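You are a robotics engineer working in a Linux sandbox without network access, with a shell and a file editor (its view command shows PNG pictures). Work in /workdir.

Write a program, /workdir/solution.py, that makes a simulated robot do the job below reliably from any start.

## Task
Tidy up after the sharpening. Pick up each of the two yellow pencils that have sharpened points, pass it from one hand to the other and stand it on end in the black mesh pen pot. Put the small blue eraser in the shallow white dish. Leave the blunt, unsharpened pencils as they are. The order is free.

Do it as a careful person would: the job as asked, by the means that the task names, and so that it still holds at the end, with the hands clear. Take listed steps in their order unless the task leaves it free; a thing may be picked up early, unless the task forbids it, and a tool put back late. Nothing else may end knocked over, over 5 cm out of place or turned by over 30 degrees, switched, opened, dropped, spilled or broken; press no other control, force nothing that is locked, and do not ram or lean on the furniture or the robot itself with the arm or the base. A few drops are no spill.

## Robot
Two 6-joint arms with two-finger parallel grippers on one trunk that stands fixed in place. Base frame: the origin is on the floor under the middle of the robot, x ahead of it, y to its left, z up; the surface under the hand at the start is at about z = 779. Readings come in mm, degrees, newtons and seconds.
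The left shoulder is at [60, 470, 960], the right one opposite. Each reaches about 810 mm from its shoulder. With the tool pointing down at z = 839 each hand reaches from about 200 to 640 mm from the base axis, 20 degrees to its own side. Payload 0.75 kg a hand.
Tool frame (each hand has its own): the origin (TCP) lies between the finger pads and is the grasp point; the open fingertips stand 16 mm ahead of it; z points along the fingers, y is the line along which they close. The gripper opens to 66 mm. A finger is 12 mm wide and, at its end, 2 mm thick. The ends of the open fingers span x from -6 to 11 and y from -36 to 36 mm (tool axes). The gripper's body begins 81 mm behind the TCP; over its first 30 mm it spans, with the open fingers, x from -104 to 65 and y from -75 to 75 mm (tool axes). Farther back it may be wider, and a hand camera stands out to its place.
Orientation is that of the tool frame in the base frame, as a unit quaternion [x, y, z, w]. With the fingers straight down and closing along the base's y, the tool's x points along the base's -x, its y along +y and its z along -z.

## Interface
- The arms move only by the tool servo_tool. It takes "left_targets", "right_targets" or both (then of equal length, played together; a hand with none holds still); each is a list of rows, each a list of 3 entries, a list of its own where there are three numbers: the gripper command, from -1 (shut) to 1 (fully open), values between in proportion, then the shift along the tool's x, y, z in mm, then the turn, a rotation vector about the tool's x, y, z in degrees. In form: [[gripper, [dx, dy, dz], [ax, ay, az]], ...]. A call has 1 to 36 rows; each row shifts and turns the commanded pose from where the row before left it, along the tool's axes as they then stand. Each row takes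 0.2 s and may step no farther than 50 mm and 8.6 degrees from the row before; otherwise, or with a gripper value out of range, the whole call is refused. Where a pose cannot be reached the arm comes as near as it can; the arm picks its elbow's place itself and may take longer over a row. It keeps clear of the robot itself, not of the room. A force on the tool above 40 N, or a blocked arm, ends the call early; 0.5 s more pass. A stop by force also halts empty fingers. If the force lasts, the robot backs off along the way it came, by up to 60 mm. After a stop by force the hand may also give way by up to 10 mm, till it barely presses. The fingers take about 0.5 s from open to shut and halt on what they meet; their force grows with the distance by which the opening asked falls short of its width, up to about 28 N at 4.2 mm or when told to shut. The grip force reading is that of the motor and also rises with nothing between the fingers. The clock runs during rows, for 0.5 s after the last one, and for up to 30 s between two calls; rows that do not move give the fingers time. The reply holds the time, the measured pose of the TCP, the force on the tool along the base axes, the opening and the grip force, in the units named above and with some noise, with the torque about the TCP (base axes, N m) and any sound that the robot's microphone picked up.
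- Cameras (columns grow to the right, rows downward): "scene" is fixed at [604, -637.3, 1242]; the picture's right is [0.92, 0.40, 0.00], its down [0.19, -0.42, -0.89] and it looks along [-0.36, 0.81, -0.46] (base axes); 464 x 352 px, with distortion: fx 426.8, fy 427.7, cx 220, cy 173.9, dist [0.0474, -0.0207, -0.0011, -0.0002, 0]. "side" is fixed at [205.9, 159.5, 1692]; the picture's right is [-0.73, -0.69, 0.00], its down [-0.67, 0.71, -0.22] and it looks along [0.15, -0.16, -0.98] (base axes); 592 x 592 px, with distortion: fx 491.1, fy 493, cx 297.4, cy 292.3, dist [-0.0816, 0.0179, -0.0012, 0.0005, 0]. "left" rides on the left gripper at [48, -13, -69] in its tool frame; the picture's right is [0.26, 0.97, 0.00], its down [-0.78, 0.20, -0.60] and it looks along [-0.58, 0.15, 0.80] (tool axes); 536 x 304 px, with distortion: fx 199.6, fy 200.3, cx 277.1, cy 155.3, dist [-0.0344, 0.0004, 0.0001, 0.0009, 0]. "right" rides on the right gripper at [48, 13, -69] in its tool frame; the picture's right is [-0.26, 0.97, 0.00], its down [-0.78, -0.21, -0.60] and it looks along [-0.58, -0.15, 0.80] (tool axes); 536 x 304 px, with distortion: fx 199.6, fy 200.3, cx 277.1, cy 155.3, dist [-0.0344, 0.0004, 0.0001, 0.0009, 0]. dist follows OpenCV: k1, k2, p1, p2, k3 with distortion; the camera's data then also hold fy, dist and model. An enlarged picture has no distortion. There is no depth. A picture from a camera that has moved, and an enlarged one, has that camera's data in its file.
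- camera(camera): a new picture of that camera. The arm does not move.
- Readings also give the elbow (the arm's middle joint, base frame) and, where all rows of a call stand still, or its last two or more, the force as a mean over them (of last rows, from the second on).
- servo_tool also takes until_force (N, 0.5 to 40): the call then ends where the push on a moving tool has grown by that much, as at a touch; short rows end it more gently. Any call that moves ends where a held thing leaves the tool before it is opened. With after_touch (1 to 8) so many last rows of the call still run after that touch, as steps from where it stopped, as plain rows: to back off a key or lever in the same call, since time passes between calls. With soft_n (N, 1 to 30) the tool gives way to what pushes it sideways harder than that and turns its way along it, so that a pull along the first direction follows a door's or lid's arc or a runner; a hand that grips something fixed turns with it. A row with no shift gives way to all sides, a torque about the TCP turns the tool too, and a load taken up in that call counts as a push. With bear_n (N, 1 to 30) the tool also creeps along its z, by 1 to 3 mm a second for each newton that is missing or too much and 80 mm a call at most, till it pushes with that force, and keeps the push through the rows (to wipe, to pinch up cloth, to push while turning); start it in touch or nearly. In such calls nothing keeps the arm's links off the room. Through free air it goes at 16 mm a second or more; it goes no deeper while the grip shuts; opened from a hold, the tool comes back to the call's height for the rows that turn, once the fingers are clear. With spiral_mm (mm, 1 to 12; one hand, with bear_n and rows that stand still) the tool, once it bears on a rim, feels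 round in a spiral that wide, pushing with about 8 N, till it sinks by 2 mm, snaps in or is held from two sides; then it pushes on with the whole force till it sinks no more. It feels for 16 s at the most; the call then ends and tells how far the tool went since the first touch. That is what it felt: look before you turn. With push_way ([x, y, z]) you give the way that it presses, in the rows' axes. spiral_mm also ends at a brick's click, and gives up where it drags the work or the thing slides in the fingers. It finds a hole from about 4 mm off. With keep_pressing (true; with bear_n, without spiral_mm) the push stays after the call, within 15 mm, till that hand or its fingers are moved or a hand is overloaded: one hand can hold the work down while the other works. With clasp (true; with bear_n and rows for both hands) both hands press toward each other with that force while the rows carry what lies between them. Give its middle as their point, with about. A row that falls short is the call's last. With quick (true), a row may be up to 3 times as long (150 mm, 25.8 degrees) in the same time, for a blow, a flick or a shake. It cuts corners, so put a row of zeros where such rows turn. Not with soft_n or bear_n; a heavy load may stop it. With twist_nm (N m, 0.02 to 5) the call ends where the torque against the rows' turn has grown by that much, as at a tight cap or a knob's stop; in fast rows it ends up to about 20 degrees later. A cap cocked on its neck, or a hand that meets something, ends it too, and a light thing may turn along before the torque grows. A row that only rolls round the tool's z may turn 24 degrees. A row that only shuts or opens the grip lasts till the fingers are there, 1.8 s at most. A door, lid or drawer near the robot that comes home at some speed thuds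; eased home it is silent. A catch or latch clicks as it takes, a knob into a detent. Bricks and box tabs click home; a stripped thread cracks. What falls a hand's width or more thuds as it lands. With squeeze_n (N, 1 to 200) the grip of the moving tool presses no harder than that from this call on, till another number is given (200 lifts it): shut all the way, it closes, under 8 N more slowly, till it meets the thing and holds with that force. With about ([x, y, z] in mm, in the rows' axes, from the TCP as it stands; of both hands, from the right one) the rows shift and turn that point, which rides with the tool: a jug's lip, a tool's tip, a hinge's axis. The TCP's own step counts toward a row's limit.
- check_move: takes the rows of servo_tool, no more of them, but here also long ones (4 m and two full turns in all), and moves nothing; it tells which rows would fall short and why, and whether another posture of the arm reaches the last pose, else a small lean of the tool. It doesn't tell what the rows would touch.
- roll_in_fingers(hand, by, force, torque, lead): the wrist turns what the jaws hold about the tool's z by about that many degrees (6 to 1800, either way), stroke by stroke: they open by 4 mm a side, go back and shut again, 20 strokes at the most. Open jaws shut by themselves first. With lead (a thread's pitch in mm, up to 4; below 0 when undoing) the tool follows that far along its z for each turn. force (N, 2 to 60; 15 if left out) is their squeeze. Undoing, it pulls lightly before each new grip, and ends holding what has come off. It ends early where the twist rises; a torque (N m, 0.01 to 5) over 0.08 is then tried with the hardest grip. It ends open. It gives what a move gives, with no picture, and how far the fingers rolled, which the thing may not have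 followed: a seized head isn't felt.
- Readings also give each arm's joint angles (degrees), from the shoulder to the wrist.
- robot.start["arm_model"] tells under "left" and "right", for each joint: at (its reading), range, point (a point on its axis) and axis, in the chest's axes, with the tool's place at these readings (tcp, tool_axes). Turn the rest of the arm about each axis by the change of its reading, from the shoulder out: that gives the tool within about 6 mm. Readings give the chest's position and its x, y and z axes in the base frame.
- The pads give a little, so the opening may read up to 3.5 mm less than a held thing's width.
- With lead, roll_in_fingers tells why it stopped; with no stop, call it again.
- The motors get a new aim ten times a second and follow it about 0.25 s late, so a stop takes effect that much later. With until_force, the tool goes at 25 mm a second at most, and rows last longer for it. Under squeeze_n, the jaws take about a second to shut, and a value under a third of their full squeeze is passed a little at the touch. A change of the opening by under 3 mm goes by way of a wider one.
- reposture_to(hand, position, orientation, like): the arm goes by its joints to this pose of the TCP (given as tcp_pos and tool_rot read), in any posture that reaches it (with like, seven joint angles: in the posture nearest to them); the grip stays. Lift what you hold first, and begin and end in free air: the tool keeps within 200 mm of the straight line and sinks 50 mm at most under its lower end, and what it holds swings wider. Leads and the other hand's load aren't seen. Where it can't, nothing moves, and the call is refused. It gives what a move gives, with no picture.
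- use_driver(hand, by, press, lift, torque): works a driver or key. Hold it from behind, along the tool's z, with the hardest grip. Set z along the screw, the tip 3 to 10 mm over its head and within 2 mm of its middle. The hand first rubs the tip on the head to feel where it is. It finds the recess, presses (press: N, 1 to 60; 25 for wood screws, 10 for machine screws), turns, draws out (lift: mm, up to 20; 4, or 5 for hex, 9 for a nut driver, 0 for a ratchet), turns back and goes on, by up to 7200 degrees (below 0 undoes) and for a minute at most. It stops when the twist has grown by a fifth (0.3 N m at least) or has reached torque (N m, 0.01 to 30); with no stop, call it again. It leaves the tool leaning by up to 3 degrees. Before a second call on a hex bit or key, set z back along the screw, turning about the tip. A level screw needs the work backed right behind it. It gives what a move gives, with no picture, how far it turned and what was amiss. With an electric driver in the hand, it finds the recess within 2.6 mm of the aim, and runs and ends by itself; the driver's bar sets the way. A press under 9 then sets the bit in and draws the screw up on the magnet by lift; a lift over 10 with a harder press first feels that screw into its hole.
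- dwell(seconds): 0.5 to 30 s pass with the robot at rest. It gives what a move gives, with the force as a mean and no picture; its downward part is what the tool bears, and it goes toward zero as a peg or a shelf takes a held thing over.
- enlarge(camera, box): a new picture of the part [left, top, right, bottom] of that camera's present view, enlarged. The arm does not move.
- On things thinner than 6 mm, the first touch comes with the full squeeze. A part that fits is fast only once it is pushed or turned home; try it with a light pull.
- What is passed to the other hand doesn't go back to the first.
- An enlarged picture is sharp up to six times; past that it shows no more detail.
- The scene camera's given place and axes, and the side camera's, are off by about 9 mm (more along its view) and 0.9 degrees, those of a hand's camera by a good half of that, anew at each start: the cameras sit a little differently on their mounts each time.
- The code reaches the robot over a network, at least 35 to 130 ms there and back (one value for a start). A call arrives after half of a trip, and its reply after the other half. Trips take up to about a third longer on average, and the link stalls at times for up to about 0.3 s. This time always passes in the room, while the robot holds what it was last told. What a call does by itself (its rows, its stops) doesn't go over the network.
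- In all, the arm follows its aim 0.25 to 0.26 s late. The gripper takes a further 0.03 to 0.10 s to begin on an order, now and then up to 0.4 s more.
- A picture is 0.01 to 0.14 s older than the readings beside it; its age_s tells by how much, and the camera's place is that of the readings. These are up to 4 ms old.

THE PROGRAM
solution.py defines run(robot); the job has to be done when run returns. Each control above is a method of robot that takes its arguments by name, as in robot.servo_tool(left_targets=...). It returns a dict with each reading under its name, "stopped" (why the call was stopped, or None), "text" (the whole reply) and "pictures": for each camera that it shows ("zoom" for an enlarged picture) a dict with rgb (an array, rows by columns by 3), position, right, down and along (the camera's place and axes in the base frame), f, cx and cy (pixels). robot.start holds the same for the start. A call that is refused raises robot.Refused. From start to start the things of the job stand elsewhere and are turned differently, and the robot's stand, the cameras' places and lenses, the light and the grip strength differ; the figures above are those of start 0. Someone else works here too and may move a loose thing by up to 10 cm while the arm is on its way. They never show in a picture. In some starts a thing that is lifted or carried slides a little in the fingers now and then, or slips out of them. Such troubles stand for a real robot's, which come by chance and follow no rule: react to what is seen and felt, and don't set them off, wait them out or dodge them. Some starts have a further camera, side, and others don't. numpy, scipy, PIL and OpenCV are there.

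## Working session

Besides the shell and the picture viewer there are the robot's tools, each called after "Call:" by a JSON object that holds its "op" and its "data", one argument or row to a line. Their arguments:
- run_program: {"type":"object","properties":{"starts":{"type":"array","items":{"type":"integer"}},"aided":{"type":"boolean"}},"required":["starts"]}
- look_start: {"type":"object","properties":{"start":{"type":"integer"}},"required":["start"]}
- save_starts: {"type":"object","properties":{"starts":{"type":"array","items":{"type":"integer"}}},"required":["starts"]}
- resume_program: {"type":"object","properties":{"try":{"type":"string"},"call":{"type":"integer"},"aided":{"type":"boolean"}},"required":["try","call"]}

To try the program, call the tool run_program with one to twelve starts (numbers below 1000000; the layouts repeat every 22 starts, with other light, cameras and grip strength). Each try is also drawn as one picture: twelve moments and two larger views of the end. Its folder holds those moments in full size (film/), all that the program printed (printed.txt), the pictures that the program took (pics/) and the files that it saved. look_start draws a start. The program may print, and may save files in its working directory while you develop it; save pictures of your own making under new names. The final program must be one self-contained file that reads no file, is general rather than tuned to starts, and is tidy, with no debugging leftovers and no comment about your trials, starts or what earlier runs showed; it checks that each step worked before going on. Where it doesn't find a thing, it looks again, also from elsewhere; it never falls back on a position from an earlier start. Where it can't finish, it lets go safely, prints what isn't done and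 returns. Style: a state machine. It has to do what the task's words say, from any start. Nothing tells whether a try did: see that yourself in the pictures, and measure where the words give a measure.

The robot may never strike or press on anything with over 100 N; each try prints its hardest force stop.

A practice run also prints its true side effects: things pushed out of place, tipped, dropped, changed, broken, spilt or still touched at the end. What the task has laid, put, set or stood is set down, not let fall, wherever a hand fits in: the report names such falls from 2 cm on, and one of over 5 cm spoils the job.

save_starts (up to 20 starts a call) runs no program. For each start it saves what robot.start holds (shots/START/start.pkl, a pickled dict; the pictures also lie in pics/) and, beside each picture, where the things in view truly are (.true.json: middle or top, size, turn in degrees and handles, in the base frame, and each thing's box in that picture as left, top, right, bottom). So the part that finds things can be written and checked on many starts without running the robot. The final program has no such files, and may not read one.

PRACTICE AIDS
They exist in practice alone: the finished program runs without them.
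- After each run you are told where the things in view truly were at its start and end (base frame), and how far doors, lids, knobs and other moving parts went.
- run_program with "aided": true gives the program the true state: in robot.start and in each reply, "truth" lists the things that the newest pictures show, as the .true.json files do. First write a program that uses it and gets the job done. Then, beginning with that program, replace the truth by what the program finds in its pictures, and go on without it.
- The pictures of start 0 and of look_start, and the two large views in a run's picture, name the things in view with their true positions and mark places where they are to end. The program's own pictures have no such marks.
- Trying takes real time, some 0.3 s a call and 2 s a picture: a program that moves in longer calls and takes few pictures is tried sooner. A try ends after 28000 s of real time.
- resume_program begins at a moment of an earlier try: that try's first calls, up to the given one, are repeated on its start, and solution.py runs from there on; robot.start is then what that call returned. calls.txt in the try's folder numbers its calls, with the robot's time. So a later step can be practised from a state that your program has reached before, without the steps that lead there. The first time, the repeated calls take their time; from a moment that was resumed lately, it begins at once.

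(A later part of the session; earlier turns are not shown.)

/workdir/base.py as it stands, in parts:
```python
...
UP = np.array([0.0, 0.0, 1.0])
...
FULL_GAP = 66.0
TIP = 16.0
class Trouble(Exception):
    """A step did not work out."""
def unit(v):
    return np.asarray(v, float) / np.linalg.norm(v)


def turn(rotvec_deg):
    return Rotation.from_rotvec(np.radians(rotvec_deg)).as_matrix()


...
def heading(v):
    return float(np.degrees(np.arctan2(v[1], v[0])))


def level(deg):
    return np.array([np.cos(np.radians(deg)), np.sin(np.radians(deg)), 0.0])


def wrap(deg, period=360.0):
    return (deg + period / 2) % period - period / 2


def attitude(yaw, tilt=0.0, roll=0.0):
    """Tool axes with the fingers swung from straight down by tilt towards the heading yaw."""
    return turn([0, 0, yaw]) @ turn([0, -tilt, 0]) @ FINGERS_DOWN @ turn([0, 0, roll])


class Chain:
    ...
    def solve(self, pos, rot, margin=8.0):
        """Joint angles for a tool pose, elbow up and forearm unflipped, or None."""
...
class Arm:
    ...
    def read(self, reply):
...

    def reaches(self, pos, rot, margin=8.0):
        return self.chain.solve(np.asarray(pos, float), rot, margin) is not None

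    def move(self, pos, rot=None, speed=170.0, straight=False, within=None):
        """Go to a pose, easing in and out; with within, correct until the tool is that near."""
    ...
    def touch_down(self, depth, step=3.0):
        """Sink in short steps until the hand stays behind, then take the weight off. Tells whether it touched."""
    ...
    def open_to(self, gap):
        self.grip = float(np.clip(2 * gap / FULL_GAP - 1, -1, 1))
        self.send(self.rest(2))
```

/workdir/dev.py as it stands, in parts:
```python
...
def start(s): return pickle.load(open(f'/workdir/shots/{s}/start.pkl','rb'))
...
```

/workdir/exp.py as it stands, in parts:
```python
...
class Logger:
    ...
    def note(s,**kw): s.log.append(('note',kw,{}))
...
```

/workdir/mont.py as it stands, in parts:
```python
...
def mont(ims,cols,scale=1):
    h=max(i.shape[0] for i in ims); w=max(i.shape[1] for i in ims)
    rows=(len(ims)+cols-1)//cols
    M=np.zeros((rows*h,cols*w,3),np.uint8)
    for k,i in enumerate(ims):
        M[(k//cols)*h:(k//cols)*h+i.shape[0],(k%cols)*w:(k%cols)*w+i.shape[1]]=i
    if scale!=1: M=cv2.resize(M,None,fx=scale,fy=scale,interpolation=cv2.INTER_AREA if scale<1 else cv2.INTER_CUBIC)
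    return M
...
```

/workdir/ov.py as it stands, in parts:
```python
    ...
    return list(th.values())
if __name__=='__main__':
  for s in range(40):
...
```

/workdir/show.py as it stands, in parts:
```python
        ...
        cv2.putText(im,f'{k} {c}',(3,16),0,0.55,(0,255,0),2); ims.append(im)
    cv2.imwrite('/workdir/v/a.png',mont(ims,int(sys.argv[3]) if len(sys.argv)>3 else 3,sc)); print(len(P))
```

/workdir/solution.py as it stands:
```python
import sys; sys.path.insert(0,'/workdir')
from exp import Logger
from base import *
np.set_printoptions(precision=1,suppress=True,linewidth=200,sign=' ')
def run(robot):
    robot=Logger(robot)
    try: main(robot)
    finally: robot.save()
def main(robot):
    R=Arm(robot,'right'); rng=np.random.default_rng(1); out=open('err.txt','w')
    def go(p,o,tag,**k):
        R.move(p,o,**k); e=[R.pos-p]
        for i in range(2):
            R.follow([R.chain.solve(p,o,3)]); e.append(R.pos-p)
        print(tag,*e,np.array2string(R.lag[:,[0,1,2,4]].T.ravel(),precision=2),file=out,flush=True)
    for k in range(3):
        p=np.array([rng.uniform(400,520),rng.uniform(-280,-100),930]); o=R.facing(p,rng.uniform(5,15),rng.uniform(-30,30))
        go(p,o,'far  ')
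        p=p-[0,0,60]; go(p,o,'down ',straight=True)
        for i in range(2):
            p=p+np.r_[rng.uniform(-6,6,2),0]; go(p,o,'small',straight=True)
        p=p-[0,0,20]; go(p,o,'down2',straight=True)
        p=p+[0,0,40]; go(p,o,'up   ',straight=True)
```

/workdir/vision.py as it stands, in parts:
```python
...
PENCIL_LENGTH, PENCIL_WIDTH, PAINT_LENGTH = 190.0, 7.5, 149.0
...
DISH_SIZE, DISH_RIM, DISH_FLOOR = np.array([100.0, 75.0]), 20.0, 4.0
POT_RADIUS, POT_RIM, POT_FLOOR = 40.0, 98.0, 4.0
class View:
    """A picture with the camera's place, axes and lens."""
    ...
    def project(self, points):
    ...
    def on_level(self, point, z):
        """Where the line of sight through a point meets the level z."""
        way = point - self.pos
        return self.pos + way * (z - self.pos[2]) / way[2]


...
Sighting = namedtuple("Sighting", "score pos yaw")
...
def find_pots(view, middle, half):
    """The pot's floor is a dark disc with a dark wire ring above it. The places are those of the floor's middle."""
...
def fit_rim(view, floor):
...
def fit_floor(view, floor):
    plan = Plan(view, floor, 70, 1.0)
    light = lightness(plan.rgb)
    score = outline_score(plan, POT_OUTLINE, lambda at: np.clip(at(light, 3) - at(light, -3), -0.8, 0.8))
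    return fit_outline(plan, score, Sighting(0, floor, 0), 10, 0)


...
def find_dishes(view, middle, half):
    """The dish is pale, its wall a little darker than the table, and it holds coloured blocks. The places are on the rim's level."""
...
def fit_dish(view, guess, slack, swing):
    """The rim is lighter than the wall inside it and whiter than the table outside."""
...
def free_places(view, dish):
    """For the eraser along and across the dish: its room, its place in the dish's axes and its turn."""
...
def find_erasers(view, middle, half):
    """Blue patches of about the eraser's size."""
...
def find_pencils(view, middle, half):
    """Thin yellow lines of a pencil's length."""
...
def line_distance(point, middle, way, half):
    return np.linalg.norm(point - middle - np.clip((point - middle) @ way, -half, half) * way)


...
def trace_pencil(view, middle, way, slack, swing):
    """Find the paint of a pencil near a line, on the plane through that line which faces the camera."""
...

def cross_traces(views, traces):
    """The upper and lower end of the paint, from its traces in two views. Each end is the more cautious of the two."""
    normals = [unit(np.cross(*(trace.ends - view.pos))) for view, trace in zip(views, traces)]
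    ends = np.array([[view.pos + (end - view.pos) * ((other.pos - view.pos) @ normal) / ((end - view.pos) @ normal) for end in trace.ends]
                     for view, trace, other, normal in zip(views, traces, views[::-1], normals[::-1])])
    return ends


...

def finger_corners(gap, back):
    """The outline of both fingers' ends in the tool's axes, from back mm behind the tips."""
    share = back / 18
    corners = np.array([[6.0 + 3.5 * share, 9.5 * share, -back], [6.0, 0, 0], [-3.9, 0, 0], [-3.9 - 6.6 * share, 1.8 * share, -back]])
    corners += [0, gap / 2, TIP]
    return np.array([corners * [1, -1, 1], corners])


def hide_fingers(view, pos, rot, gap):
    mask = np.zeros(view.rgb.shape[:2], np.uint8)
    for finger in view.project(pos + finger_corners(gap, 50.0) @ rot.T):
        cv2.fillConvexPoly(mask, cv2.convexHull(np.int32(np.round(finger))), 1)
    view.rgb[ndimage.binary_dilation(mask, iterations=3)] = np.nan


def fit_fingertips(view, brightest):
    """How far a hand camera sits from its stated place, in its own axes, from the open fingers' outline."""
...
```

```bash
cd /workdir && python - <<'E'
s=open('vision.py').read()
a=s.index('def cross_traces('); b=s.index('def finger_corners(')
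s=s[:a]+'''def cross_sights(sights):
    """Where the ends of a line truly are. Each of the two sights is an eye and two points in line with the ends."""
    planes = [(eye, np.cross(a - eye, b - eye)) for eye, a, b in sights]
    return np.array([[eye + (end - eye) * ((other - eye) @ normal) / ((end - eye) @ normal) for end in ends]
                     for (eye, *ends), (other, normal) in zip(sights, planes[::-1])])


def anchored(points, eye, floor, rim):
    """Points as seen from the middle of the pot's rim, with the view rolled until the pot stands upright in it."""
    normal, ahead = np.cross(floor - eye, rim - eye), level(heading(rim - eye))
    roll = turn(ahead * np.degrees(np.arctan(normal[2] / (normal @ np.cross(ahead, UP)))))
    return (np.asarray(points) - rim) @ roll.T


'''+s[b:]
open('vision.py','w').write(s)
s=open('base.py').read()
s=s.replace('''    def reaches(self''','''    def aligned(self, point, way, own_point, own_way):
        """The pose in the arm's own plane that puts a held line, given in the tool's axes, on a line in the room."""
        pos = point
        for _ in range(4):
            want = turn([0, 0, -heading(pos - self.chain.shoulder)]) @ way
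            roll = np.arcsin(np.clip(want[1] / own_way[0], -1, 1))
            tilt = wrap(180 + np.degrees(np.arctan2(own_way[0] * np.cos(roll), own_way[2]) - np.arctan2(want[0], want[2])))
            rot = self.facing(pos, tilt, np.degrees(roll))
            pos = point - rot @ own_point
        return pos, self.facing(pos, tilt, np.degrees(roll))

    def reaches(self''')
open('base.py','w').write(s)
E
cat > task.py <<'E'
from enum import Enum, auto
from base import *
from vision import *

# Levels and the part of the bench that is searched, in the base frame.
TABLE, BOARD = 760.0, 785.0
AREA_MIDDLE, AREA_HALF = np.array([450.0, -30.0]), np.array([220.0, 330.0])
SWEEP = {"right": [(470, -130), (480, -290), (330, -200), (610, -170), (350, 20), (520, 50)],
         "left": [(340, 130), (480, 130), (600, 110), (450, 0), (300, -10), (470, 250)]}

# Places in the tool's axes.
CAMERA, PAD = np.array([48.0, 0.0, -69.0]), np.array([1.0, 0.0, 12.0])

PENCILS_WANTED = 2
LOW_GRIP, HIGH_GRIP = 45.0, 62.0    # from the pencil's middle to the giving and to the taking hand
TAKING_TILT, LEAN = 74.0, 13.0      # the pencil is set down leaning away from the hand, so that it settles that way
FOOT_PLACES = [(-9.0, 7.0), (-13.0, -8.0)]    # in the pot: away from the hand, and to its left
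PENCIL_GAPS, ERASER_GAPS = (2.5, 10.0), (4.5, 33.0)

Held = namedtuple("Held", "name gaps middle way")


def box_points(*spans):
    axes = [np.linspace(low, high, int((high - low) / 25) + 2) for low, high in spans]
    return np.stack(np.meshgrid(*axes), -1).reshape(-1, 3)


BODY = np.vstack([box_points((-35, 35), (-75, 75), (-180, -81)), box_points((-104, 65), (-30, 30), (-130, -81)),
                  box_points((35, 65), (-30, 30), (-81, -60)), box_points((-8, 8), (-45, 45), (-80, -15)),
                  box_points((-5, 5), (-22, 22), (-15, TIP))])


class Hand(Arm):
    """An arm with its camera and what it holds."""

    def __init__(self, robot, side):
        super().__init__(robot, side)
        self.mount = View(robot.start["pictures"][side])
        self.mount.pos, self.mount.rot = self.rot.T @ (self.mount.pos - self.pos), self.rot.T @ self.mount.rot
        self.brightest = self.mount.rgb.mean(-1) * self.is_open()
        self.shift, self.calibrated = np.zeros(3), False
        self.held = None

    def is_open(self):
        return self.gap > FULL_GAP - 1.5

    def look(self):
        """A picture, with the camera's place corrected by where it sees its own fingertips."""
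        view = View(self.robot.camera(camera=self.side)["pictures"][self.side])
        if self.is_open() and not self.calibrated:
            self.brightest = np.maximum(self.brightest, view.rgb.mean(-1))
            shift, contrast = fit_fingertips(self.mount, self.brightest)
            if contrast > 45:
                self.shift, self.calibrated = shift, True
            note('calib', self.side, shift, contrast) #dev
        self.rot = view.rot @ self.mount.rot.T
        self.pos = view.pos - self.rot @ self.mount.pos
        view.pos += view.rot @ self.shift
        hide_fingers(view, self.pos, self.rot, self.gap)
        keep(view) #dev
        return view

    def holds(self):
        return self.held is not None and self.held.gaps[0] < self.gap < self.held.gaps[1]

    def check_hold(self):
        if self.held and not self.holds():
            name, self.held = self.held.name, None
            raise Trouble(f"the {name} is not in the {self.side} hand")

    def grasp(self, name, gaps, middle, way):
        self.open_to(0.0)
        flat = np.array([1.0, 0.0, 1.0])
        self.held = Held(name, gaps, self.rot.T @ (middle - self.pos) * flat, unit(self.rot.T @ way * flat))
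        note('grasp', self.side, self.gap, self.held.middle, self.held.way) #dev
        self.check_hold()

    def release(self, gap):
        self.check_hold()
        self.held = None
        self.open_to(gap)

    def shift_by(self, step, **options):
        self.move(self.chain.pose(self.aim)[0] + step, **options)

    def outline(self):
        """Points all over the hand and a pencil in it, in the tool's axes."""
        if self.held and self.held.name == "pencil":
            return np.vstack([BODY, self.held.middle + np.linspace(-0.5, 0.5, 20)[:, None] * PENCIL_LENGTH * self.held.way])
        return BODY


class State(Enum):
    SURVEY = auto()
    CHOOSE = auto()
    PICK_PENCIL = auto()
    PASS_PENCIL = auto()
    STAND_PENCIL = auto()
    CHECK_POT = auto()
    PICK_ERASER = auto()
    RELAY_ERASER = auto()
    PLACE_ERASER = auto()
    CHECK_DISH = auto()
    RECOVER = auto()
    FINISH = auto()
    END = auto()


class Job:
    """The right hand picks things up and the left hand puts them away. Each state is a method that names the next."""

    def __init__(self, robot):
        self.robot = robot
        self.left, self.right = Hand(robot, "left"), Hand(robot, "right")
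        self.pot = self.dish = self.eraser = None
        self.standing = []       # foot and direction of the pencils in the pot, from the middle of its floor
        self.bare = []           # places where a pencil has been taken away
        self.eraser_done = False
        self.task, self.tries = None, {"pencil": 7, "eraser": 6}

    def run(self):
        state = State.SURVEY
        while state is not State.END:
            note('==', state.name) #dev
            try:
                state = getattr(self, state.name.lower())()
            except (Trouble, self.robot.Refused) as trouble:
                print(f"{state.name}: {trouble}")
                state = State.END if state is State.FINISH else State.CHOOSE if state is State.RECOVER else State.RECOVER

    # Moving without touching anything

    def room(self, hand, pos, rot):
        """How far a pose keeps the hand from the pot and the pencils in it."""
        if self.pot is None:
            return np.inf
        points = pos - self.pot + hand.outline() @ rot.T
        rooms = [np.maximum(np.hypot(points[:, 0], points[:, 1]) - POT_RADIUS, points[:, 2] - POT_RIM + POT_FLOOR).min()]
        for foot, way in self.standing:
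            along = np.clip((points - foot) @ way, 0, PENCIL_LENGTH)
            rooms.append(np.linalg.norm(points - foot - along[:, None] * way, axis=1).min() - 12)
        return min(rooms)

    def travel(self, hand, pos, rot, **options):
        """Go to a pose, by way of a greater height where the pot is in the way."""
        here, now = hand.chain.pose(hand.aim)
        routes = []
        for lift in (0, 40, 80, 120, 160):
            top = min(here[2], pos[2]) + lift
            stops = [(np.r_[p[:2], max(p[2], top)], r) for p, r in ((here, now), (pos, rot))]
            ends = [hand.chain.solve(*stop, 3.0) for stop in stops]
            if ends[0] is not None and ends[1] is not None:
                room = min(self.room(hand, *hand.chain.pose(q)) for q in np.linspace(*ends, 14))
                routes.append((min(room, 22.0) - lift / 50, stops))
        for stop in max(routes, key=lambda route: route[0])[1] if routes else []:
            if min(np.linalg.norm(stop[0] - here), np.linalg.norm(stop[0] - pos)) > 1:
                hand.move(*stop)
        hand.move(pos, rot, **options)
        hand.check_hold()

    def rise(self, hand, height):
        """Straight up, drawing the hand in as far as its reach demands."""
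        pos, rot = hand.chain.pose(hand.aim)
        inwards = level(heading(hand.chain.shoulder - pos))
        for back in range(0, 200, 15):
            goal = np.r_[pos[:2], height] + back * inwards
            if pos[2] < height and hand.reaches(goal, rot):
                hand.move(goal, rot, straight=True)
                break
        hand.check_hold()

    def withdraw(self, hand):
        self.rise(hand, BOARD + 110)
        pos = np.array([270.0, np.sign(hand.chain.shoulder[1]) * 240, 1050.0])
        self.travel(hand, pos, hand.facing(pos, 25))

    def look_at(self, hand, target, yaws, distance, angle, tilts=(4, 14, 24, 34, 44)):
        """A picture with the target at a distance, and at an angle from the fingers' direction. None if no pose serves."""
        sight = CAMERA + turn([0, -angle, 0]) @ [0, 0, distance]
        for yaw in yaws:
            for tilt in tilts:
                rot = attitude(yaw, tilt)
                pos = target - rot @ sight
                if hand.reaches(pos, rot) and self.room(hand, pos, rot) > 15:
                    self.travel(hand, pos, rot)
                    return hand.look()
        return None

    # Finding things

    def fixed_views(self):
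        names = [name for name in self.robot.start["pictures"] if name not in ("left", "right")]
        return [View(self.robot.camera(camera=name)["pictures"][name]) for name in names]

    def leads(self, hand, finder, z, known):
        """Likely places: the last known one, then what the fixed cameras show, then what a sweep of the hand shows."""
        if known is not None:
            yield known
        for again in (False, True):
            if again:
                self.withdraw(hand)
            found = [seen for view in self.fixed_views() for seen in finder(view, np.r_[AREA_MIDDLE, z], AREA_HALF)]
            note('leads', [(round(f.score, 2), f.pos[:2].round().tolist()) for f in sorted(found, key=lambda seen: -seen.score)[:4]]) #dev
            yield from sorted(found, key=lambda seen: -seen.score)[:3]
        for x, y in SWEEP[hand.side]:
            spot = np.array([x, y, z])
            view = self.look_at(hand, spot, [heading(spot - hand.chain.shoulder)], 340, 15)
            if view:
                yield from sorted(finder(view, spot, (150, 150)), key=lambda seen: -seen.score)[:2]

    def locate(self, name, hand, finder, z, inspect, known=None):
        """Follow the leads until a close look bears one out."""
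        tried = []
        for lead in self.leads(hand, finder, z, known):
            if all(np.linalg.norm(lead.pos[:2] - other) > 25 for other in tried):
                tried.append(lead.pos[:2])
                for _ in range(3):
                    aim, (lead, sure) = lead.pos, inspect(hand, lead)
                    note('inspect', name, aim, lead, sure) #dev
                    if lead is None:
                        break
                    if np.linalg.norm((lead.pos - aim)[:2]) < 28:
                        if sure and hand.calibrated:
                            return lead
                        if not sure:
                            break
                        self.calibrate(hand)
        raise Trouble(f"no {name} was found")

    def calibrate(self, hand):
        """Look about until both open fingertips have been seen against something light."""
        for x, y in SWEEP[hand.side]:
            spot = np.array([x, y, BOARD])
            if not hand.calibrated:
                self.look_at(hand, spot, [heading(spot - hand.chain.shoulder)], 260, 26)
        hand.calibrated = True

    def inspect_pot(self, hand, lead):
        view = self.look_at(hand, lead.pos, [heading(lead.pos - hand.chain.shoulder)], 370, 13, (20, 30, 40, 50))
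        found = find_pots(view, lead.pos, (120, 120)) if view else []
        seen = max(found, key=lambda seen: seen.score, default=None)
        return seen, seen and seen.score > 0.45 and fit_rim(view, seen.pos).score > 0.25

    def inspect_dish(self, hand, lead):
        place = np.r_[lead.pos[:2], TABLE + DISH_RIM]
        view = self.look_at(hand, place, [heading(place - hand.chain.shoulder)], 280, 13)
        fits = [fit_dish(view, seen, 15, 20) for seen in (find_dishes(view, place, (110, 110))[:2] if view else [])]
        seen = max(fits, key=lambda seen: seen.score, default=None)
        if seen is None or seen.score < 0.3:
            return None, False
        self.dish_places = free_places(view, seen)
        return seen, seen.score > 0.45

    def inspect_eraser(self, hand, lead):
        facing = heading(lead.pos - hand.chain.shoulder)
        view = self.look_at(hand, lead.pos, [facing], 230, 14)
        seen = max(find_erasers(view, lead.pos, (130, 130)) if view else [], key=lambda seen: seen.score, default=None)
        return seen, seen and seen.score > 0.4

    def lying_pencils(self, view, middle, half):
        """Pencils that the right hand may reach and that are not in the pot; the good ones near the pot score best."""
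        return [seen._replace(score=min(seen.score, 0.6) - np.linalg.norm(seen.pos - self.pot) / 2000)
                for seen in find_pencils(view, middle, half)
                if np.linalg.norm((seen.pos - self.right.chain.shoulder)[:2]) < 740
                and line_distance(np.r_[self.pot[:2], seen.pos[2]], seen.pos, level(seen.yaw), 160) > 25]

    def inspect_pencil(self, hand, lead):
        """A pencil counts as sharpened when its paint ends in a cone of bare wood."""
        facing = heading(lead.pos - hand.chain.shoulder)
        view = self.look_at(hand, lead.pos, [facing + wrap(lead.yaw - facing, 180), facing], 250, 27)
        found = [seen for seen in (self.lying_pencils(view, lead.pos, (110, 110)) if view else []) if seen.score > 0.25]
        seen = min(found, key=lambda seen: np.linalg.norm(seen.pos - lead.pos), default=None)
        trace = seen and trace_pencil(view, seen.pos, level(seen.yaw), 12, 6)
        if not trace:
            return None, False
        a, b = (view.on_level(end, lead.pos[2]) for end in trace.ends)
        length = np.linalg.norm(b - a)
        note('pencil', length, np.array(trace.beyond)) #dev
        return Sighting(trace.strength, (a + b) / 2, heading(b - a)), max(trace.beyond) > 0.125 and abs(length / PAINT_LENGTH - 1) < 0.25

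    # Picking up and setting down

    def grip_pose(self, hand, choices, tilts):
        """Of the grips (cost, place, yaw), the cheapest that the hand reaches with room to spare: place, yaw, tilt."""
        options = []
        for cost, place, yaw in choices:
            for rank, tilt in enumerate(tilts):
                rot = attitude(yaw, tilt)
                pos = place - rot @ PAD
                if hand.reaches(pos + 55 * UP, rot, 14.0) and hand.reaches(pos - 25 * UP, rot, 14.0):
                    twist = abs(wrap(yaw - heading(place - hand.chain.shoulder)))
                    options.append((cost + 2 * rank + twist / 30 + max(0.0, 25 - self.room(hand, pos, rot)), place, yaw, tilt))
        if not options:
            raise Trouble(f"the {hand.side} hand cannot get there")
        note('grip pose', min(options, key=lambda option: option[0])) #dev
        return min(options, key=lambda option: option[0])[1:]

    def straddle(self, hand, place, yaw, tilt, gap, refind):
        """Bring the open fingers down on either side of a lying thing, looking on the way. Gives its place and yaw."""
        def go(height):
            rot = attitude(yaw, tilt)
            self.travel(hand, place - rot @ PAD + height * UP, rot, within=2.5)

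        hand.grip = 2 * gap / FULL_GAP - 1
        for height in (50, 20):
            go(height)
            place, yaw = refind(hand.look(), place, yaw)
        go(max(20, BOARD + 22 - place[2]) if place[2] > TABLE + 10 else 20)
        for _ in range(3):
            if not hand.touch_down(60):
                raise Trouble("the fingers met no surface")
            view = hand.look()
            pad = hand.pos + hand.rot @ PAD
            place, yaw = refind(view, np.r_[place[:2], pad[2]], yaw)
            along, across, _ = (place - pad) @ attitude(yaw)
            note('straddle', pad, np.array([along, across, wrap(yaw - heading(-hand.rot[:, 0]))])) #dev
            if abs(across) < 4 and abs(along) < 5:
                return place, yaw
            hand.shift_by(14 * UP)
            go(12)
        raise Trouble("the fingers did not come down round the thing")

    def refind_eraser(self, view, place, yaw):
        found = [seen for seen in find_erasers(view, place, (45, 45)) if seen.score > 0.3]
        seen = min(found, key=lambda seen: np.linalg.norm(seen.pos - place), default=None)
        if seen is None or np.linalg.norm(seen.pos - place) > 35:
            raise Trouble("the eraser is not where it was")
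        return seen.pos, yaw + wrap(seen.yaw - yaw, 90)

    def take_eraser(self, hand):
        seen = self.eraser
        choices = [(12 * (k % 2), seen.pos, seen.yaw + 90 * k) for k in range(4)]
        place, yaw, tilt = self.grip_pose(hand, choices, (3, 10, 17, 24, 30, 36))
        wide = abs(wrap(yaw - seen.yaw, 180)) > 45
        place, yaw = self.straddle(hand, place, yaw, tilt, 56 if wide else 44, self.refind_eraser)
        hand.grasp("eraser", ERASER_GAPS, place, level(yaw))
        self.rise(hand, place[2] + 50)

    def set_down(self, hand, depth):
        if not hand.touch_down(depth):
            raise Trouble("there is nothing to set it on")
        hand.release(hand.gap + 9)
        self.rise(hand, hand.pos[2] + 55)
        hand.grip = 1.0

    # Watching the pot with the right hand's camera

    def watch_pot(self, side):
        """A picture of the pot from one of two sides, with the middles of its floor and rim as seen in it."""
        rim = self.pot + (POT_RIM - POT_FLOOR) * UP
        yaws = heading(rim - self.left.chain.shoulder) + np.array([[70, 76], [114, 106, 98]][side])
        view = self.look_at(self.right, rim, yaws, 345, 23, (32, 40, 48))
        if view is None:
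            raise Trouble("the right hand cannot watch the pot")
        return (view, *self.see_pot(view))

    def see_pot(self, view):
        seen = max(find_pots(view, self.pot, (130, 130)), key=lambda seen: seen.score, default=None)
        if seen is None or seen.score < 0.35:
            self.pot_lost = True
            raise Trouble("the pot is not in sight")
        if np.linalg.norm(seen.pos - self.pot) > 70:
            self.pot = seen.pos
            raise Trouble("the pot has been moved")
        floor = fit_floor(view, seen.pos).pos
        rim = fit_rim(view, seen.pos)
        note('pot', seen.score, seen.pos - self.pot, rim.score, rim.pos - self.pot) #dev
        if rim.score < 0.25:
            raise Trouble("the pot's rim is not clear")
        return floor, rim.pos

    def measure_held_pencil(self, sides):
        """The foot and direction of the pencil in the left hand, from the middle of the pot's rim."""
        left, sights = self.left, []
        for side in sides:
            view, floor, rim = self.watch_pot(side)
            trace = trace_pencil(view, left.pos + left.rot @ left.held.middle, left.rot @ left.held.way, 60, 16)
            if trace is None or np.linalg.norm(trace.ends[1] - trace.ends[0]) < 70:
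                raise Trouble("the pencil is not seen over the pot")
            mark(view, trace.ends, floor, rim) #dev
            sights.append(anchored([view.pos, *trace.ends], view.pos, floor, rim))
        ends = cross_sights(sights)
        way = unit(ends[0, 1] - ends[0, 0])
        note('ends', ends.reshape(-1, 3)) #dev
        return max(ends[:, 0], key=lambda end: end[2]) - way * (PENCIL_LENGTH - PAINT_LENGTH) / 2, way

    # The states

    def survey(self):
        self.pot_lost = False
        self.dish = self.locate("dish", self.left, find_dishes, TABLE + DISH_RIM, self.inspect_dish)
        self.pot = self.locate("pot", self.left, find_pots, TABLE + POT_FLOOR, self.inspect_pot).pos
        self.withdraw(self.left)
        return State.CHOOSE

    def choose(self):
        wanted = {"pencil": len(self.standing) < PENCILS_WANTED, "eraser": not self.eraser_done}
        self.task = next((task for task in wanted if wanted[task] and self.tries[task] > 0), None)
        if self.task is None:
            return State.FINISH
        self.tries[self.task] -= 1
        if self.task == "pencil":
            return State.STAND_PENCIL if self.left.holds() else State.PASS_PENCIL if self.right.holds() else State.PICK_PENCIL
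        return State.PLACE_ERASER if self.left.holds() else State.RELAY_ERASER if self.right.holds() else State.PICK_ERASER

    def pick_pencil(self):
        hand = self.right
        hand.grip = 1.0
        seen = self.locate("sharpened pencil", hand, self.lying_pencils, BOARD + PENCIL_WIDTH / 2, self.inspect_pencil)

        def refind(view, place, yaw):
            trace = trace_pencil(view, place + 20 * level(yaw), level(yaw), 25, 10)
            a, b = [view.on_level(end, place[2]) for end in trace.ends] if trace else (place, place)
            if not (a - place) @ level(yaw) < 5 < 35 < (b - place) @ level(yaw) < 190:
                raise Trouble("the pencil is not where it was")
            way = unit(b - a)
            note('refind', np.array([(a - place) @ way, (b - place) @ way, (a - place) @ level(yaw + 90)])) #dev
            return a + max((place - a) @ way, 15.0) * way, heading(way)

        choices = [(0, seen.pos - LOW_GRIP * level(yaw), yaw) for yaw in (seen.yaw, seen.yaw + 180)]
        place, yaw = self.straddle(hand, *self.grip_pose(hand, choices, (8, 15, 22, 29, 36)), 34, refind)
        hand.grasp("pencil", PENCIL_GAPS, place + LOW_GRIP * level(yaw), level(yaw))
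        self.bare += [place + along * level(yaw) for along in (-18, 0, 25, 50)]
        self.rise(hand, place[2] + 90)
        return State.PASS_PENCIL

    def pass_pencil(self):
        left, right = self.left, self.right
        slant = max(right.held.way[2], 0.0)
        place = np.array([425.0, min(-55.0, self.pot[1] - 140), BOARD + 165 + 190 * slant])
        self.travel(right, *right.aligned(place, UP, right.held.middle, right.held.way))
        way = right.rot @ right.held.way
        grip = right.pos + right.rot @ right.held.middle + HIGH_GRIP * way

        def trace_top(slack, swing):
            view = left.look()
            trace = trace_pencil(view, grip - 25 * way, way, slack, swing)
            if trace is None or np.linalg.norm(trace.ends[1] - trace.ends[0]) < 20:
                raise Trouble("the left hand does not see the pencil")
            mark(view, trace.ends) #dev
            return np.array([view.pos, *trace.ends])

        left.grip, sights = 1.0, []
        for aside in (0.0, 32.0):
            rot = left.facing(grip, TAKING_TILT)
            pos = grip + rot @ [10.0, aside, -75.0]
            self.travel(left, pos, left.facing(pos, TAKING_TILT))
            sights.append(trace_top(42, 15))
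            way = unit(sights[-1][2] - sights[-1][1])
            grip = sights[-1][2] - (PAINT_LENGTH / 2 - HIGH_GRIP) * way
        ends = cross_sights(sights)
        way = unit(ends[0, 1] - ends[0, 0])
        grip = max(ends[:, 1], key=lambda end: end[2]) - (PAINT_LENGTH / 2 - HIGH_GRIP) * way
        note('handover', ends.reshape(-1, 3), way, grip - right.pos) #dev
        if way[2] < 0.85 or np.hypot(*(grip - right.pos)[:2]) > 75 or not 60 < (grip - right.pos)[2] < 170:
            raise Trouble("the pencil does not stand as expected in the right hand")
        own_way = attitude(0, TAKING_TILT).T @ UP
        for back in (30.0, 0.0, 0.0, 0.0):
            left.move(*left.aligned(grip, way, np.array([0.0, 0.0, back]), own_way), within=2.5)
            _, a, b = trace_top(22, 8)
            way = unit(b - a)
            grip = a + (grip - a) @ way * way
            note('taking', left.rot.T @ (grip - left.pos), left.rot.T @ way) #dev
            if not back and abs((grip - left.pos) @ left.rot[:, 1]) < 2.5:
                break
        right.open_to(0.0)
        right.check_hold()
        left.grasp("pencil", PENCIL_GAPS, grip - HIGH_GRIP * way, way)
        right.held = None
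        right.open_to(FULL_GAP)
        right.shift_by(-80 * right.rot[:, 2])
        return State.STAND_PENCIL

    def stand_pencil(self):
        left, right = self.left, self.right
        if self.pot_lost:
            self.pot = self.locate("pot", right, find_pots, TABLE + POT_FLOOR, self.inspect_pot).pos
            self.pot_lost = False
            self.withdraw(right)
        depth, clear = POT_RIM - POT_FLOOR, 32.0
        axes = turn([0, 0, heading(self.pot - left.chain.shoulder)])
        place, lean = axes @ np.r_[FOOT_PLACES[len(self.standing) % 2], 0], axes @ turn([0, LEAN, 0]) @ UP

        def pose(height):
            return left.aligned(self.pot + place + height * UP, lean, left.held.middle - PENCIL_LENGTH / 2 * left.held.way, left.held.way)

        for attempt in range(4):
            self.travel(left, *pose(depth + clear), within=2.5)
            foot, way = self.measure_held_pencil((1, 0) if attempt % 2 else (0, 1))
            off = foot - place - clear * UP
            slant = np.degrees(np.arccos(min(way @ lean, 1.0)))
            note('foot', off @ axes, slant, way @ axes) #dev
            own_way = left.rot.T @ way
            bent = unit(own_way * [1, 0, 1])
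            lean = unit(lean + left.rot @ (bent - own_way) - left.rot @ (left.held.way - own_way) * 0) if False else lean
            self.correct_hold(foot, way, lean)
            if np.linalg.norm(off[:2]) < 12 and abs(off[2]) < 20 and slant < 6:
                break
        else:
            raise Trouble("the pencil could not be brought over the pot")
        return State.CHECK_POT
E
```

```text
(no output)
```

```bash
cd /workdir && python - <<'E'
s=open('task.py').read()
a=s.index('        depth, clear = POT_RIM - POT_FLOOR, 32.0')
s=s[:a]+'''        depth, clear = POT_RIM - POT_FLOOR, 32.0
        axes = turn([0, 0, heading(self.pot - left.chain.shoulder)])
        place, lean = axes @ np.r_[FOOT_PLACES[len(self.standing) % 2], 0], axes @ turn([0, LEAN, 0]) @ UP

        def pose(height):
            return left.aligned(self.pot + place + height * UP, lean, left.held.middle - PENCIL_LENGTH / 2 * left.held.way, left.held.way)

        for attempt in range(4):
            self.travel(left, *pose(depth + clear), within=2.5)
            foot, way = self.measure_held_pencil((1, 0) if attempt % 2 else (0, 1))
            middle, own_way = left.held.middle, left.held.way
            grip = left.pos + left.rot @ (middle - middle @ own_way * own_way)
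            end = grip - way * (grip[2] - self.pot[2] - depth - foot[2]) / way[2]
            note('foot', (foot - place - clear * UP) @ axes, way @ axes, np.linalg.norm(grip - end)) #dev
            if way @ lean < 0.7 or not 105 < np.linalg.norm(grip - end) < 210:
                raise Trouble("the pencil does not hang as expected in the left hand")
            left.held = left.held._replace(middle=left.rot.T @ (end + PENCIL_LENGTH / 2 * way - left.pos), way=left.rot.T @ way)
            self.pot = np.r_[(end - foot)[:2], self.pot[2]]
            if np.linalg.norm((foot - place)[:2]) < 22 and abs(foot[2] - clear) < 22 and way @ lean > np.cos(np.radians(8)):
                break
        else:
            raise Trouble("the pencil could not be brought over the pot")
        rim = self.last_rim
        for height in (depth + 20, depth / 2 + 10, 20):
            left.move(*pose(height), speed=100, within=3.0)
            left.check_hold()
        if np.linalg.norm(self.see_pot(right.look())[1] - rim) > 25:
            raise Trouble("the pot has shifted")
        touched = left.touch_down(38, 2.5)
        note('touched', touched, left.pos - pose(0)[0]) #dev
        right.look() #dev
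        left.release(36)
        self.standing.append((place, axes @ turn([0, 2 * LEAN, 0]) @ UP))
        left.shift_by(-60 * left.rot[:, 2])
        self.rise(left, self.pot[2] + 270)
        return State.CHECK_POT

    def check_pot(self):
        self.withdraw(self.left)
        for side in (1, 0):
            self.watch_pot(side)
        return State.CHOOSE

    def pick_eraser(self):
        self.right.grip = 1.0
        self.eraser = self.locate("blue eraser", self.right, find_erasers, BOARD + ERASER_SIZE[2] / 2, self.inspect_eraser, self.eraser)
        self.take_eraser(self.right)
        return State.RELAY_ERASER

    def relay_eraser(self):
        """The dish is beyond the right hand's reach, so the eraser changes hands where a pencil lay."""
        left, right = self.left, self.right
        choices = [(0, place, heading(place - left.chain.shoulder) + swing) for place in self.bare for swing in (0, -20, 20)]
        place, yaw, _ = self.grip_pose(left, choices, (10, 17, 24, 30, 36))
        _, yaw, tilt = self.grip_pose(right, [(0, place, yaw), (0, place, yaw + 180)], (3, 10, 17, 24))
        rot = attitude(yaw, tilt)
        for height in (55, 18):
            self.travel(right, place - rot @ PAD + height * UP, rot, within=2.5)
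        self.set_down(right, 60)
        self.withdraw(right)
        left.grip = 1.0
        self.eraser = self.locate("blue eraser", left, find_erasers, place[2], self.inspect_eraser, Sighting(1.0, place, yaw))
        self.take_eraser(left)
        return State.PLACE_ERASER

    def place_eraser(self):
        hand = self.left
        dish = self.dish = self.locate("dish", hand, find_dishes, TABLE + DISH_RIM, self.inspect_dish, self.dish)
        sunk = (DISH_RIM - DISH_FLOOR - ERASER_SIZE[2] / 2) * UP
        choices = [(-3 * room, dish.pos + turn([0, 0, dish.yaw]) @ local - sunk, dish.yaw + swing + flip)
                   for room, local, swing in self.dish_places for flip in (0, 180)]
        place, yaw, tilt = self.grip_pose(hand, choices, (9, 15, 21, 27))
        local, swing = (place - dish.pos) @ turn([0, 0, dish.yaw]), yaw - dish.yaw
        for height in (95, 42, 16):
            rot = attitude(dish.yaw + swing, tilt)
            self.travel(hand, dish.pos + turn([0, 0, dish.yaw]) @ local - rot @ PAD + height * UP, rot, within=2.0)
            if height > 20:
                seen = fit_dish(hand.look(), dish, 22, 10)
                note('dish', seen.score, seen.pos - dish.pos, seen.yaw - dish.yaw) #dev
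                if seen.score < 0.22:
                    raise Trouble("the dish is not where it was")
                dish = seen
        self.set_down(hand, 36)
        return State.CHECK_DISH

    def check_dish(self):
        self.dish = self.locate("dish", self.left, find_dishes, TABLE + DISH_RIM, self.inspect_dish, self.dish)
        view = self.left.look()
        for seen in find_erasers(view, self.dish.pos - 9 * UP, (70, 70)):
            local = (seen.pos - self.dish.pos) @ turn([0, 0, self.dish.yaw])
            note('eraser in dish', local, seen.score) #dev
            self.eraser_done |= bool(seen.score > 0.3 and np.all(np.abs(local[:2]) < DISH_SIZE / 2 - 8))
        if not self.eraser_done:
            raise Trouble("the eraser is not in the dish")
        return State.CHOOSE

    def recover(self):
        for hand in (self.left, self.right):
            if not hand.holds():
                hand.held, hand.grip = None, 1.0
                self.withdraw(hand)
        return State.CHOOSE

    def finish(self):
        for hand in (self.left, self.right):
            self.withdraw(hand)
        return State.END


def run(robot):
    Job(robot).run()
'''
s=s.replace('''        return floor, rim.pos
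''','''        self.last_rim = rim.pos
        return floor, rim.pos
''')
open('task.py','w').write(s)
s=open('base.py').read()
a=s.index('        pos = point\n'); b=s.index('    def reaches(self')
s=s[:a]+'''        skew = np.arctan(own_way[1] / own_way[0])
        radius, pos = own_way[0] / np.cos(skew), point
        for _ in range(4):
            want = turn([0, 0, -heading(pos - self.chain.shoulder)]) @ way
            spin = np.arcsin(np.clip(want[1] / radius, -1, 1))
            tilt = wrap(180 + np.degrees(np.arctan2(radius * np.cos(spin), own_way[2]) - np.arctan2(want[0], want[2])))
            pos = point - self.facing(pos, tilt, np.degrees(spin - skew)) @ own_point
        return pos, self.facing(pos, tilt, np.degrees(spin - skew))

'''+s[b:]
open('base.py','w').write(s)
E
cat > build.py <<'E'
"""python build.py [final]: joins base, vision and task into solution.py"""
import re,sys
final=len(sys.argv)>1 and sys.argv[1]=='final'
body=[]
for f in('base','vision','task'):
    L=[l for l in open(f'/workdir/{f}.py').read().split('\n') if not re.match(r'(import|from) ',l)]
    if final: L=[l for l in L if not l.endswith('#dev')]
    body.append('\n'.join(L).strip('\n'))
head=open('/workdir/head.txt').read()
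text=head+'\n'+'\n\n\n'.join(body)+'\n'
if not final: text+=open('/workdir/hooks.txt').read()
open('/workdir/solution.py','w').write(text)
compile(text,'solution.py','exec'); print(len(text.split('\n')),'lines')
E
cat > head.txt <<'E'
"""Stand the two sharpened pencils in the pen pot, passing each from hand to hand, and put the blue eraser in the dish."""
from collections import namedtuple
from enum import Enum, auto

import cv2
import numpy as np
from scipy import ndimage
from scipy.spatial.transform import Rotation
E
cat > hooks.txt <<'E'


import pickle, time, traceback
np.set_printoptions(precision=2, suppress=True, linewidth=220)
_dev = dict(views=[], calls=0, log=[], t=0.0, file=None, truth=None)
_print = print
def print(*a):
    _print(*a); note('PRINT', *a)
def note(*a):
    _dev['file'] = _dev['file'] or open('notes.txt', 'w')
    a = [np.round(x, 2) if isinstance(x, (float, np.floating)) else x for x in a]
    _print(f"[c{_dev['calls']} v{len(_dev['views']) - 1} {_dev['t']:.0f}s]", ' '.join(str(x) for x in a).replace('\n', '').replace('np.float64', '').replace('array', ''), file=_dev['file'], flush=True)
def keep(view):
    d = dict(view.__dict__); d['rgb'] = _dev['raw']; d['mask'] = np.packbits(np.isnan(view.rgb[..., 0])); d['marks'] = []; d['truth'] = _dev['truth']
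    _dev['views'].append(d)
def mark(view, *points):
    _dev['views'][-1]['marks'] += [p for q in points for p in view.project(np.reshape(q, (-1, 3)))]
class _Proxy:
    def __init__(s, robot): s._r, s.start, s.Refused = robot, robot.start, robot.Refused
    def __getattr__(s, name):
        def call(**kw):
            r = getattr(s._r, name)(**kw); _dev['calls'] += 1; _dev['t'] = r.get('time', _dev['t'])
            if r.get('pictures'):
                p = list(r['pictures'].values())[0]; _dev['raw'] = np.uint8(p['rgb']); _dev['truth'] = r.get('truth')
                if kw.get('camera') in ('scene', 'side'): keep(View(p))
            _dev['log'].append((name, kw, {k: v for k, v in r.items() if k not in ('pictures', 'text')}))
            if r.get('stopped') or 'sound' in r and r['sound']: note('EVENT', r.get('stopped'), r.get('sound'))
            return r
        return call
_run = run
def run(robot):
    try: _run(_Proxy(robot))
    except Exception: note('CRASH', traceback.format_exc()); raise
    finally:
        for d in _dev['views']: d['rgb'] = cv2.imencode('.png', d['rgb'])[1]
        pickle.dump(dict(views=_dev['views'], log=_dev['log']), open('dev.pkl', 'wb'))
E
cat > sv.py <<'E'
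"""python sv.py RUN "[views]" cols scale: montage of the kept views"""
import sys; from dev import *; from vision import View
def load(run):
    D=pickle.load(open(glob.glob(f'/workdir/runs/{run}*/dev.pkl')[0] if not run[-1].isdigit() or '_' not in run else f'/workdir/runs/{run}/dev.pkl','rb')); out=[]
    for d in D['views']:
        v=View.__new__(View); v.__dict__.update(d); v.raw=cv2.imdecode(d['rgb'],1); v.rgb=v.raw.astype(np.float32)
        v.rgb[np.unpackbits(d['mask'])[:v.raw[...,0].size].reshape(v.raw.shape[:2])>0]=np.nan; out.append(v)
    return out,D['log']
if __name__=='__main__':
    V,_=load(sys.argv[1]); ims=[]
    for k in eval(sys.argv[2]):
        if k>=len(V): continue
        v=V[k]; im=bgr(v.raw)
        for p in v.marks: cv2.circle(im,tuple(np.round(np.clip(p,-999,1999)).astype(int).tolist()),3,(255,0,255),1)
        f=min(536/im.shape[1],304/im.shape[0]); im=cv2.resize(im,None,fx=f,fy=f,interpolation=cv2.INTER_AREA) if f<.99 else im[:250,110:450]
        im=np.ascontiguousarray(im); cv2.putText(im,str(k),(3,16),0,0.6,(0,200,0),2); ims.append(im)
    cv2.imwrite('/workdir/v/a.png',mont(ims,int(sys.argv[3]) if len(sys.argv)>3 else 4,float(sys.argv[4]) if len(sys.argv)>4 else 1)); print(len(V))
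E
sed -i 's/self.task, self.tries = None, {"pencil": 7, "eraser": 6}/self.task, self.tries = None, {"pencil": 3, "eraser": 2}/' task.py; python build.py
```

```text
1171 lines
```

Call:
{"op": "run_program", "data": {
  "starts": [1]
}}

```text
start 1: the program ran to its end; ended at 346 s after 221 calls; force stops 0; side effects: none; picture: runs/008_start1/film.png
truly, at the start (base frame, mm): sharpened pencil middle [510.0, -30.0, 789.0], turned 180.0 degrees; pen pot top [641.0, 85.0, 764.0], turned -130.0 degrees; sharpened pencil middle [509.0, -105.0, 789.0], turned -174.0 degrees; small block eraser middle [495.0, -246.0, 789.0], turned 109.0 degrees; eraser dish middle [371.0, 191.0, 770.0], turned -10.0 degrees; steel ruler middle [353.0, -121.0, 780.0], turned -90.0 degrees; small block eraser middle [349.0, 180.0, 768.0], turned 2.0 degrees; small block eraser middle [354.0, 209.0, 768.0], turned -16.0 degrees; small block eraser middle [388.0, 173.0, 768.0], turned -7.0 degrees; electric pencil sharpener middle [373.0, 341.0, 840.0], turned -96.0 degrees; shavings bin middle [360.0, 353.0, 859.0], turned -96.0 degrees; small barrel plug middle [364.0, 287.0, 781.0], turned -6.0 degrees; sticky note middle [550.0, -152.0, 785.0], turned -84.0 degrees; square work board middle [562.0, -151.0, 782.0], turned -89.0 degrees; extension cord middle [434.0, 331.0, 710.0]; pen pot middle [641.0, 85.0, 809.0], turned -130.0 degrees
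truly, at the end (base frame, mm): sharpened pencil middle [662.0, 85.0, 842.0], turned 149.0 degrees; pen pot top [642.0, 89.0, 764.0], turned -131.0 degrees; sharpened pencil middle [657.0, 74.0, 842.0], turned 147.0 degrees; small block eraser middle [401.0, 200.0, 768.0], turned 169.0 degrees; eraser dish middle [373.0, 192.0, 770.0], turned -9.0 degrees; electric pencil sharpener middle [373.0, 341.0, 840.0], turned -96.0 degrees; small barrel plug middle [364.0, 287.0, 781.0], turned -6.0 degrees; small block eraser middle [356.0, 209.0, 768.0], turned -16.0 degrees; small block eraser middle [351.0, 181.0, 768.0], turned 3.0 degrees; steel ruler middle [353.0, -121.0, 780.0], turned -90.0 degrees; small block eraser middle [390.0, 172.0, 768.0], turned -9.0 degrees; sharpener lead middle [448.0, 422.0, 771.0]; extension cord middle [434.0, 331.0, 710.0]; sticky note middle [550.0, -152.0, 785.0], turned -84.0 degrees; square work board middle [562.0, -151.0, 782.0], turned -89.0 degrees; thick black cable middle [334.0, -531.0, 753.0]
STAND_PENCIL: the pencil is not in the left hand
PICK_PENCIL: no sharpened pencil was found
```

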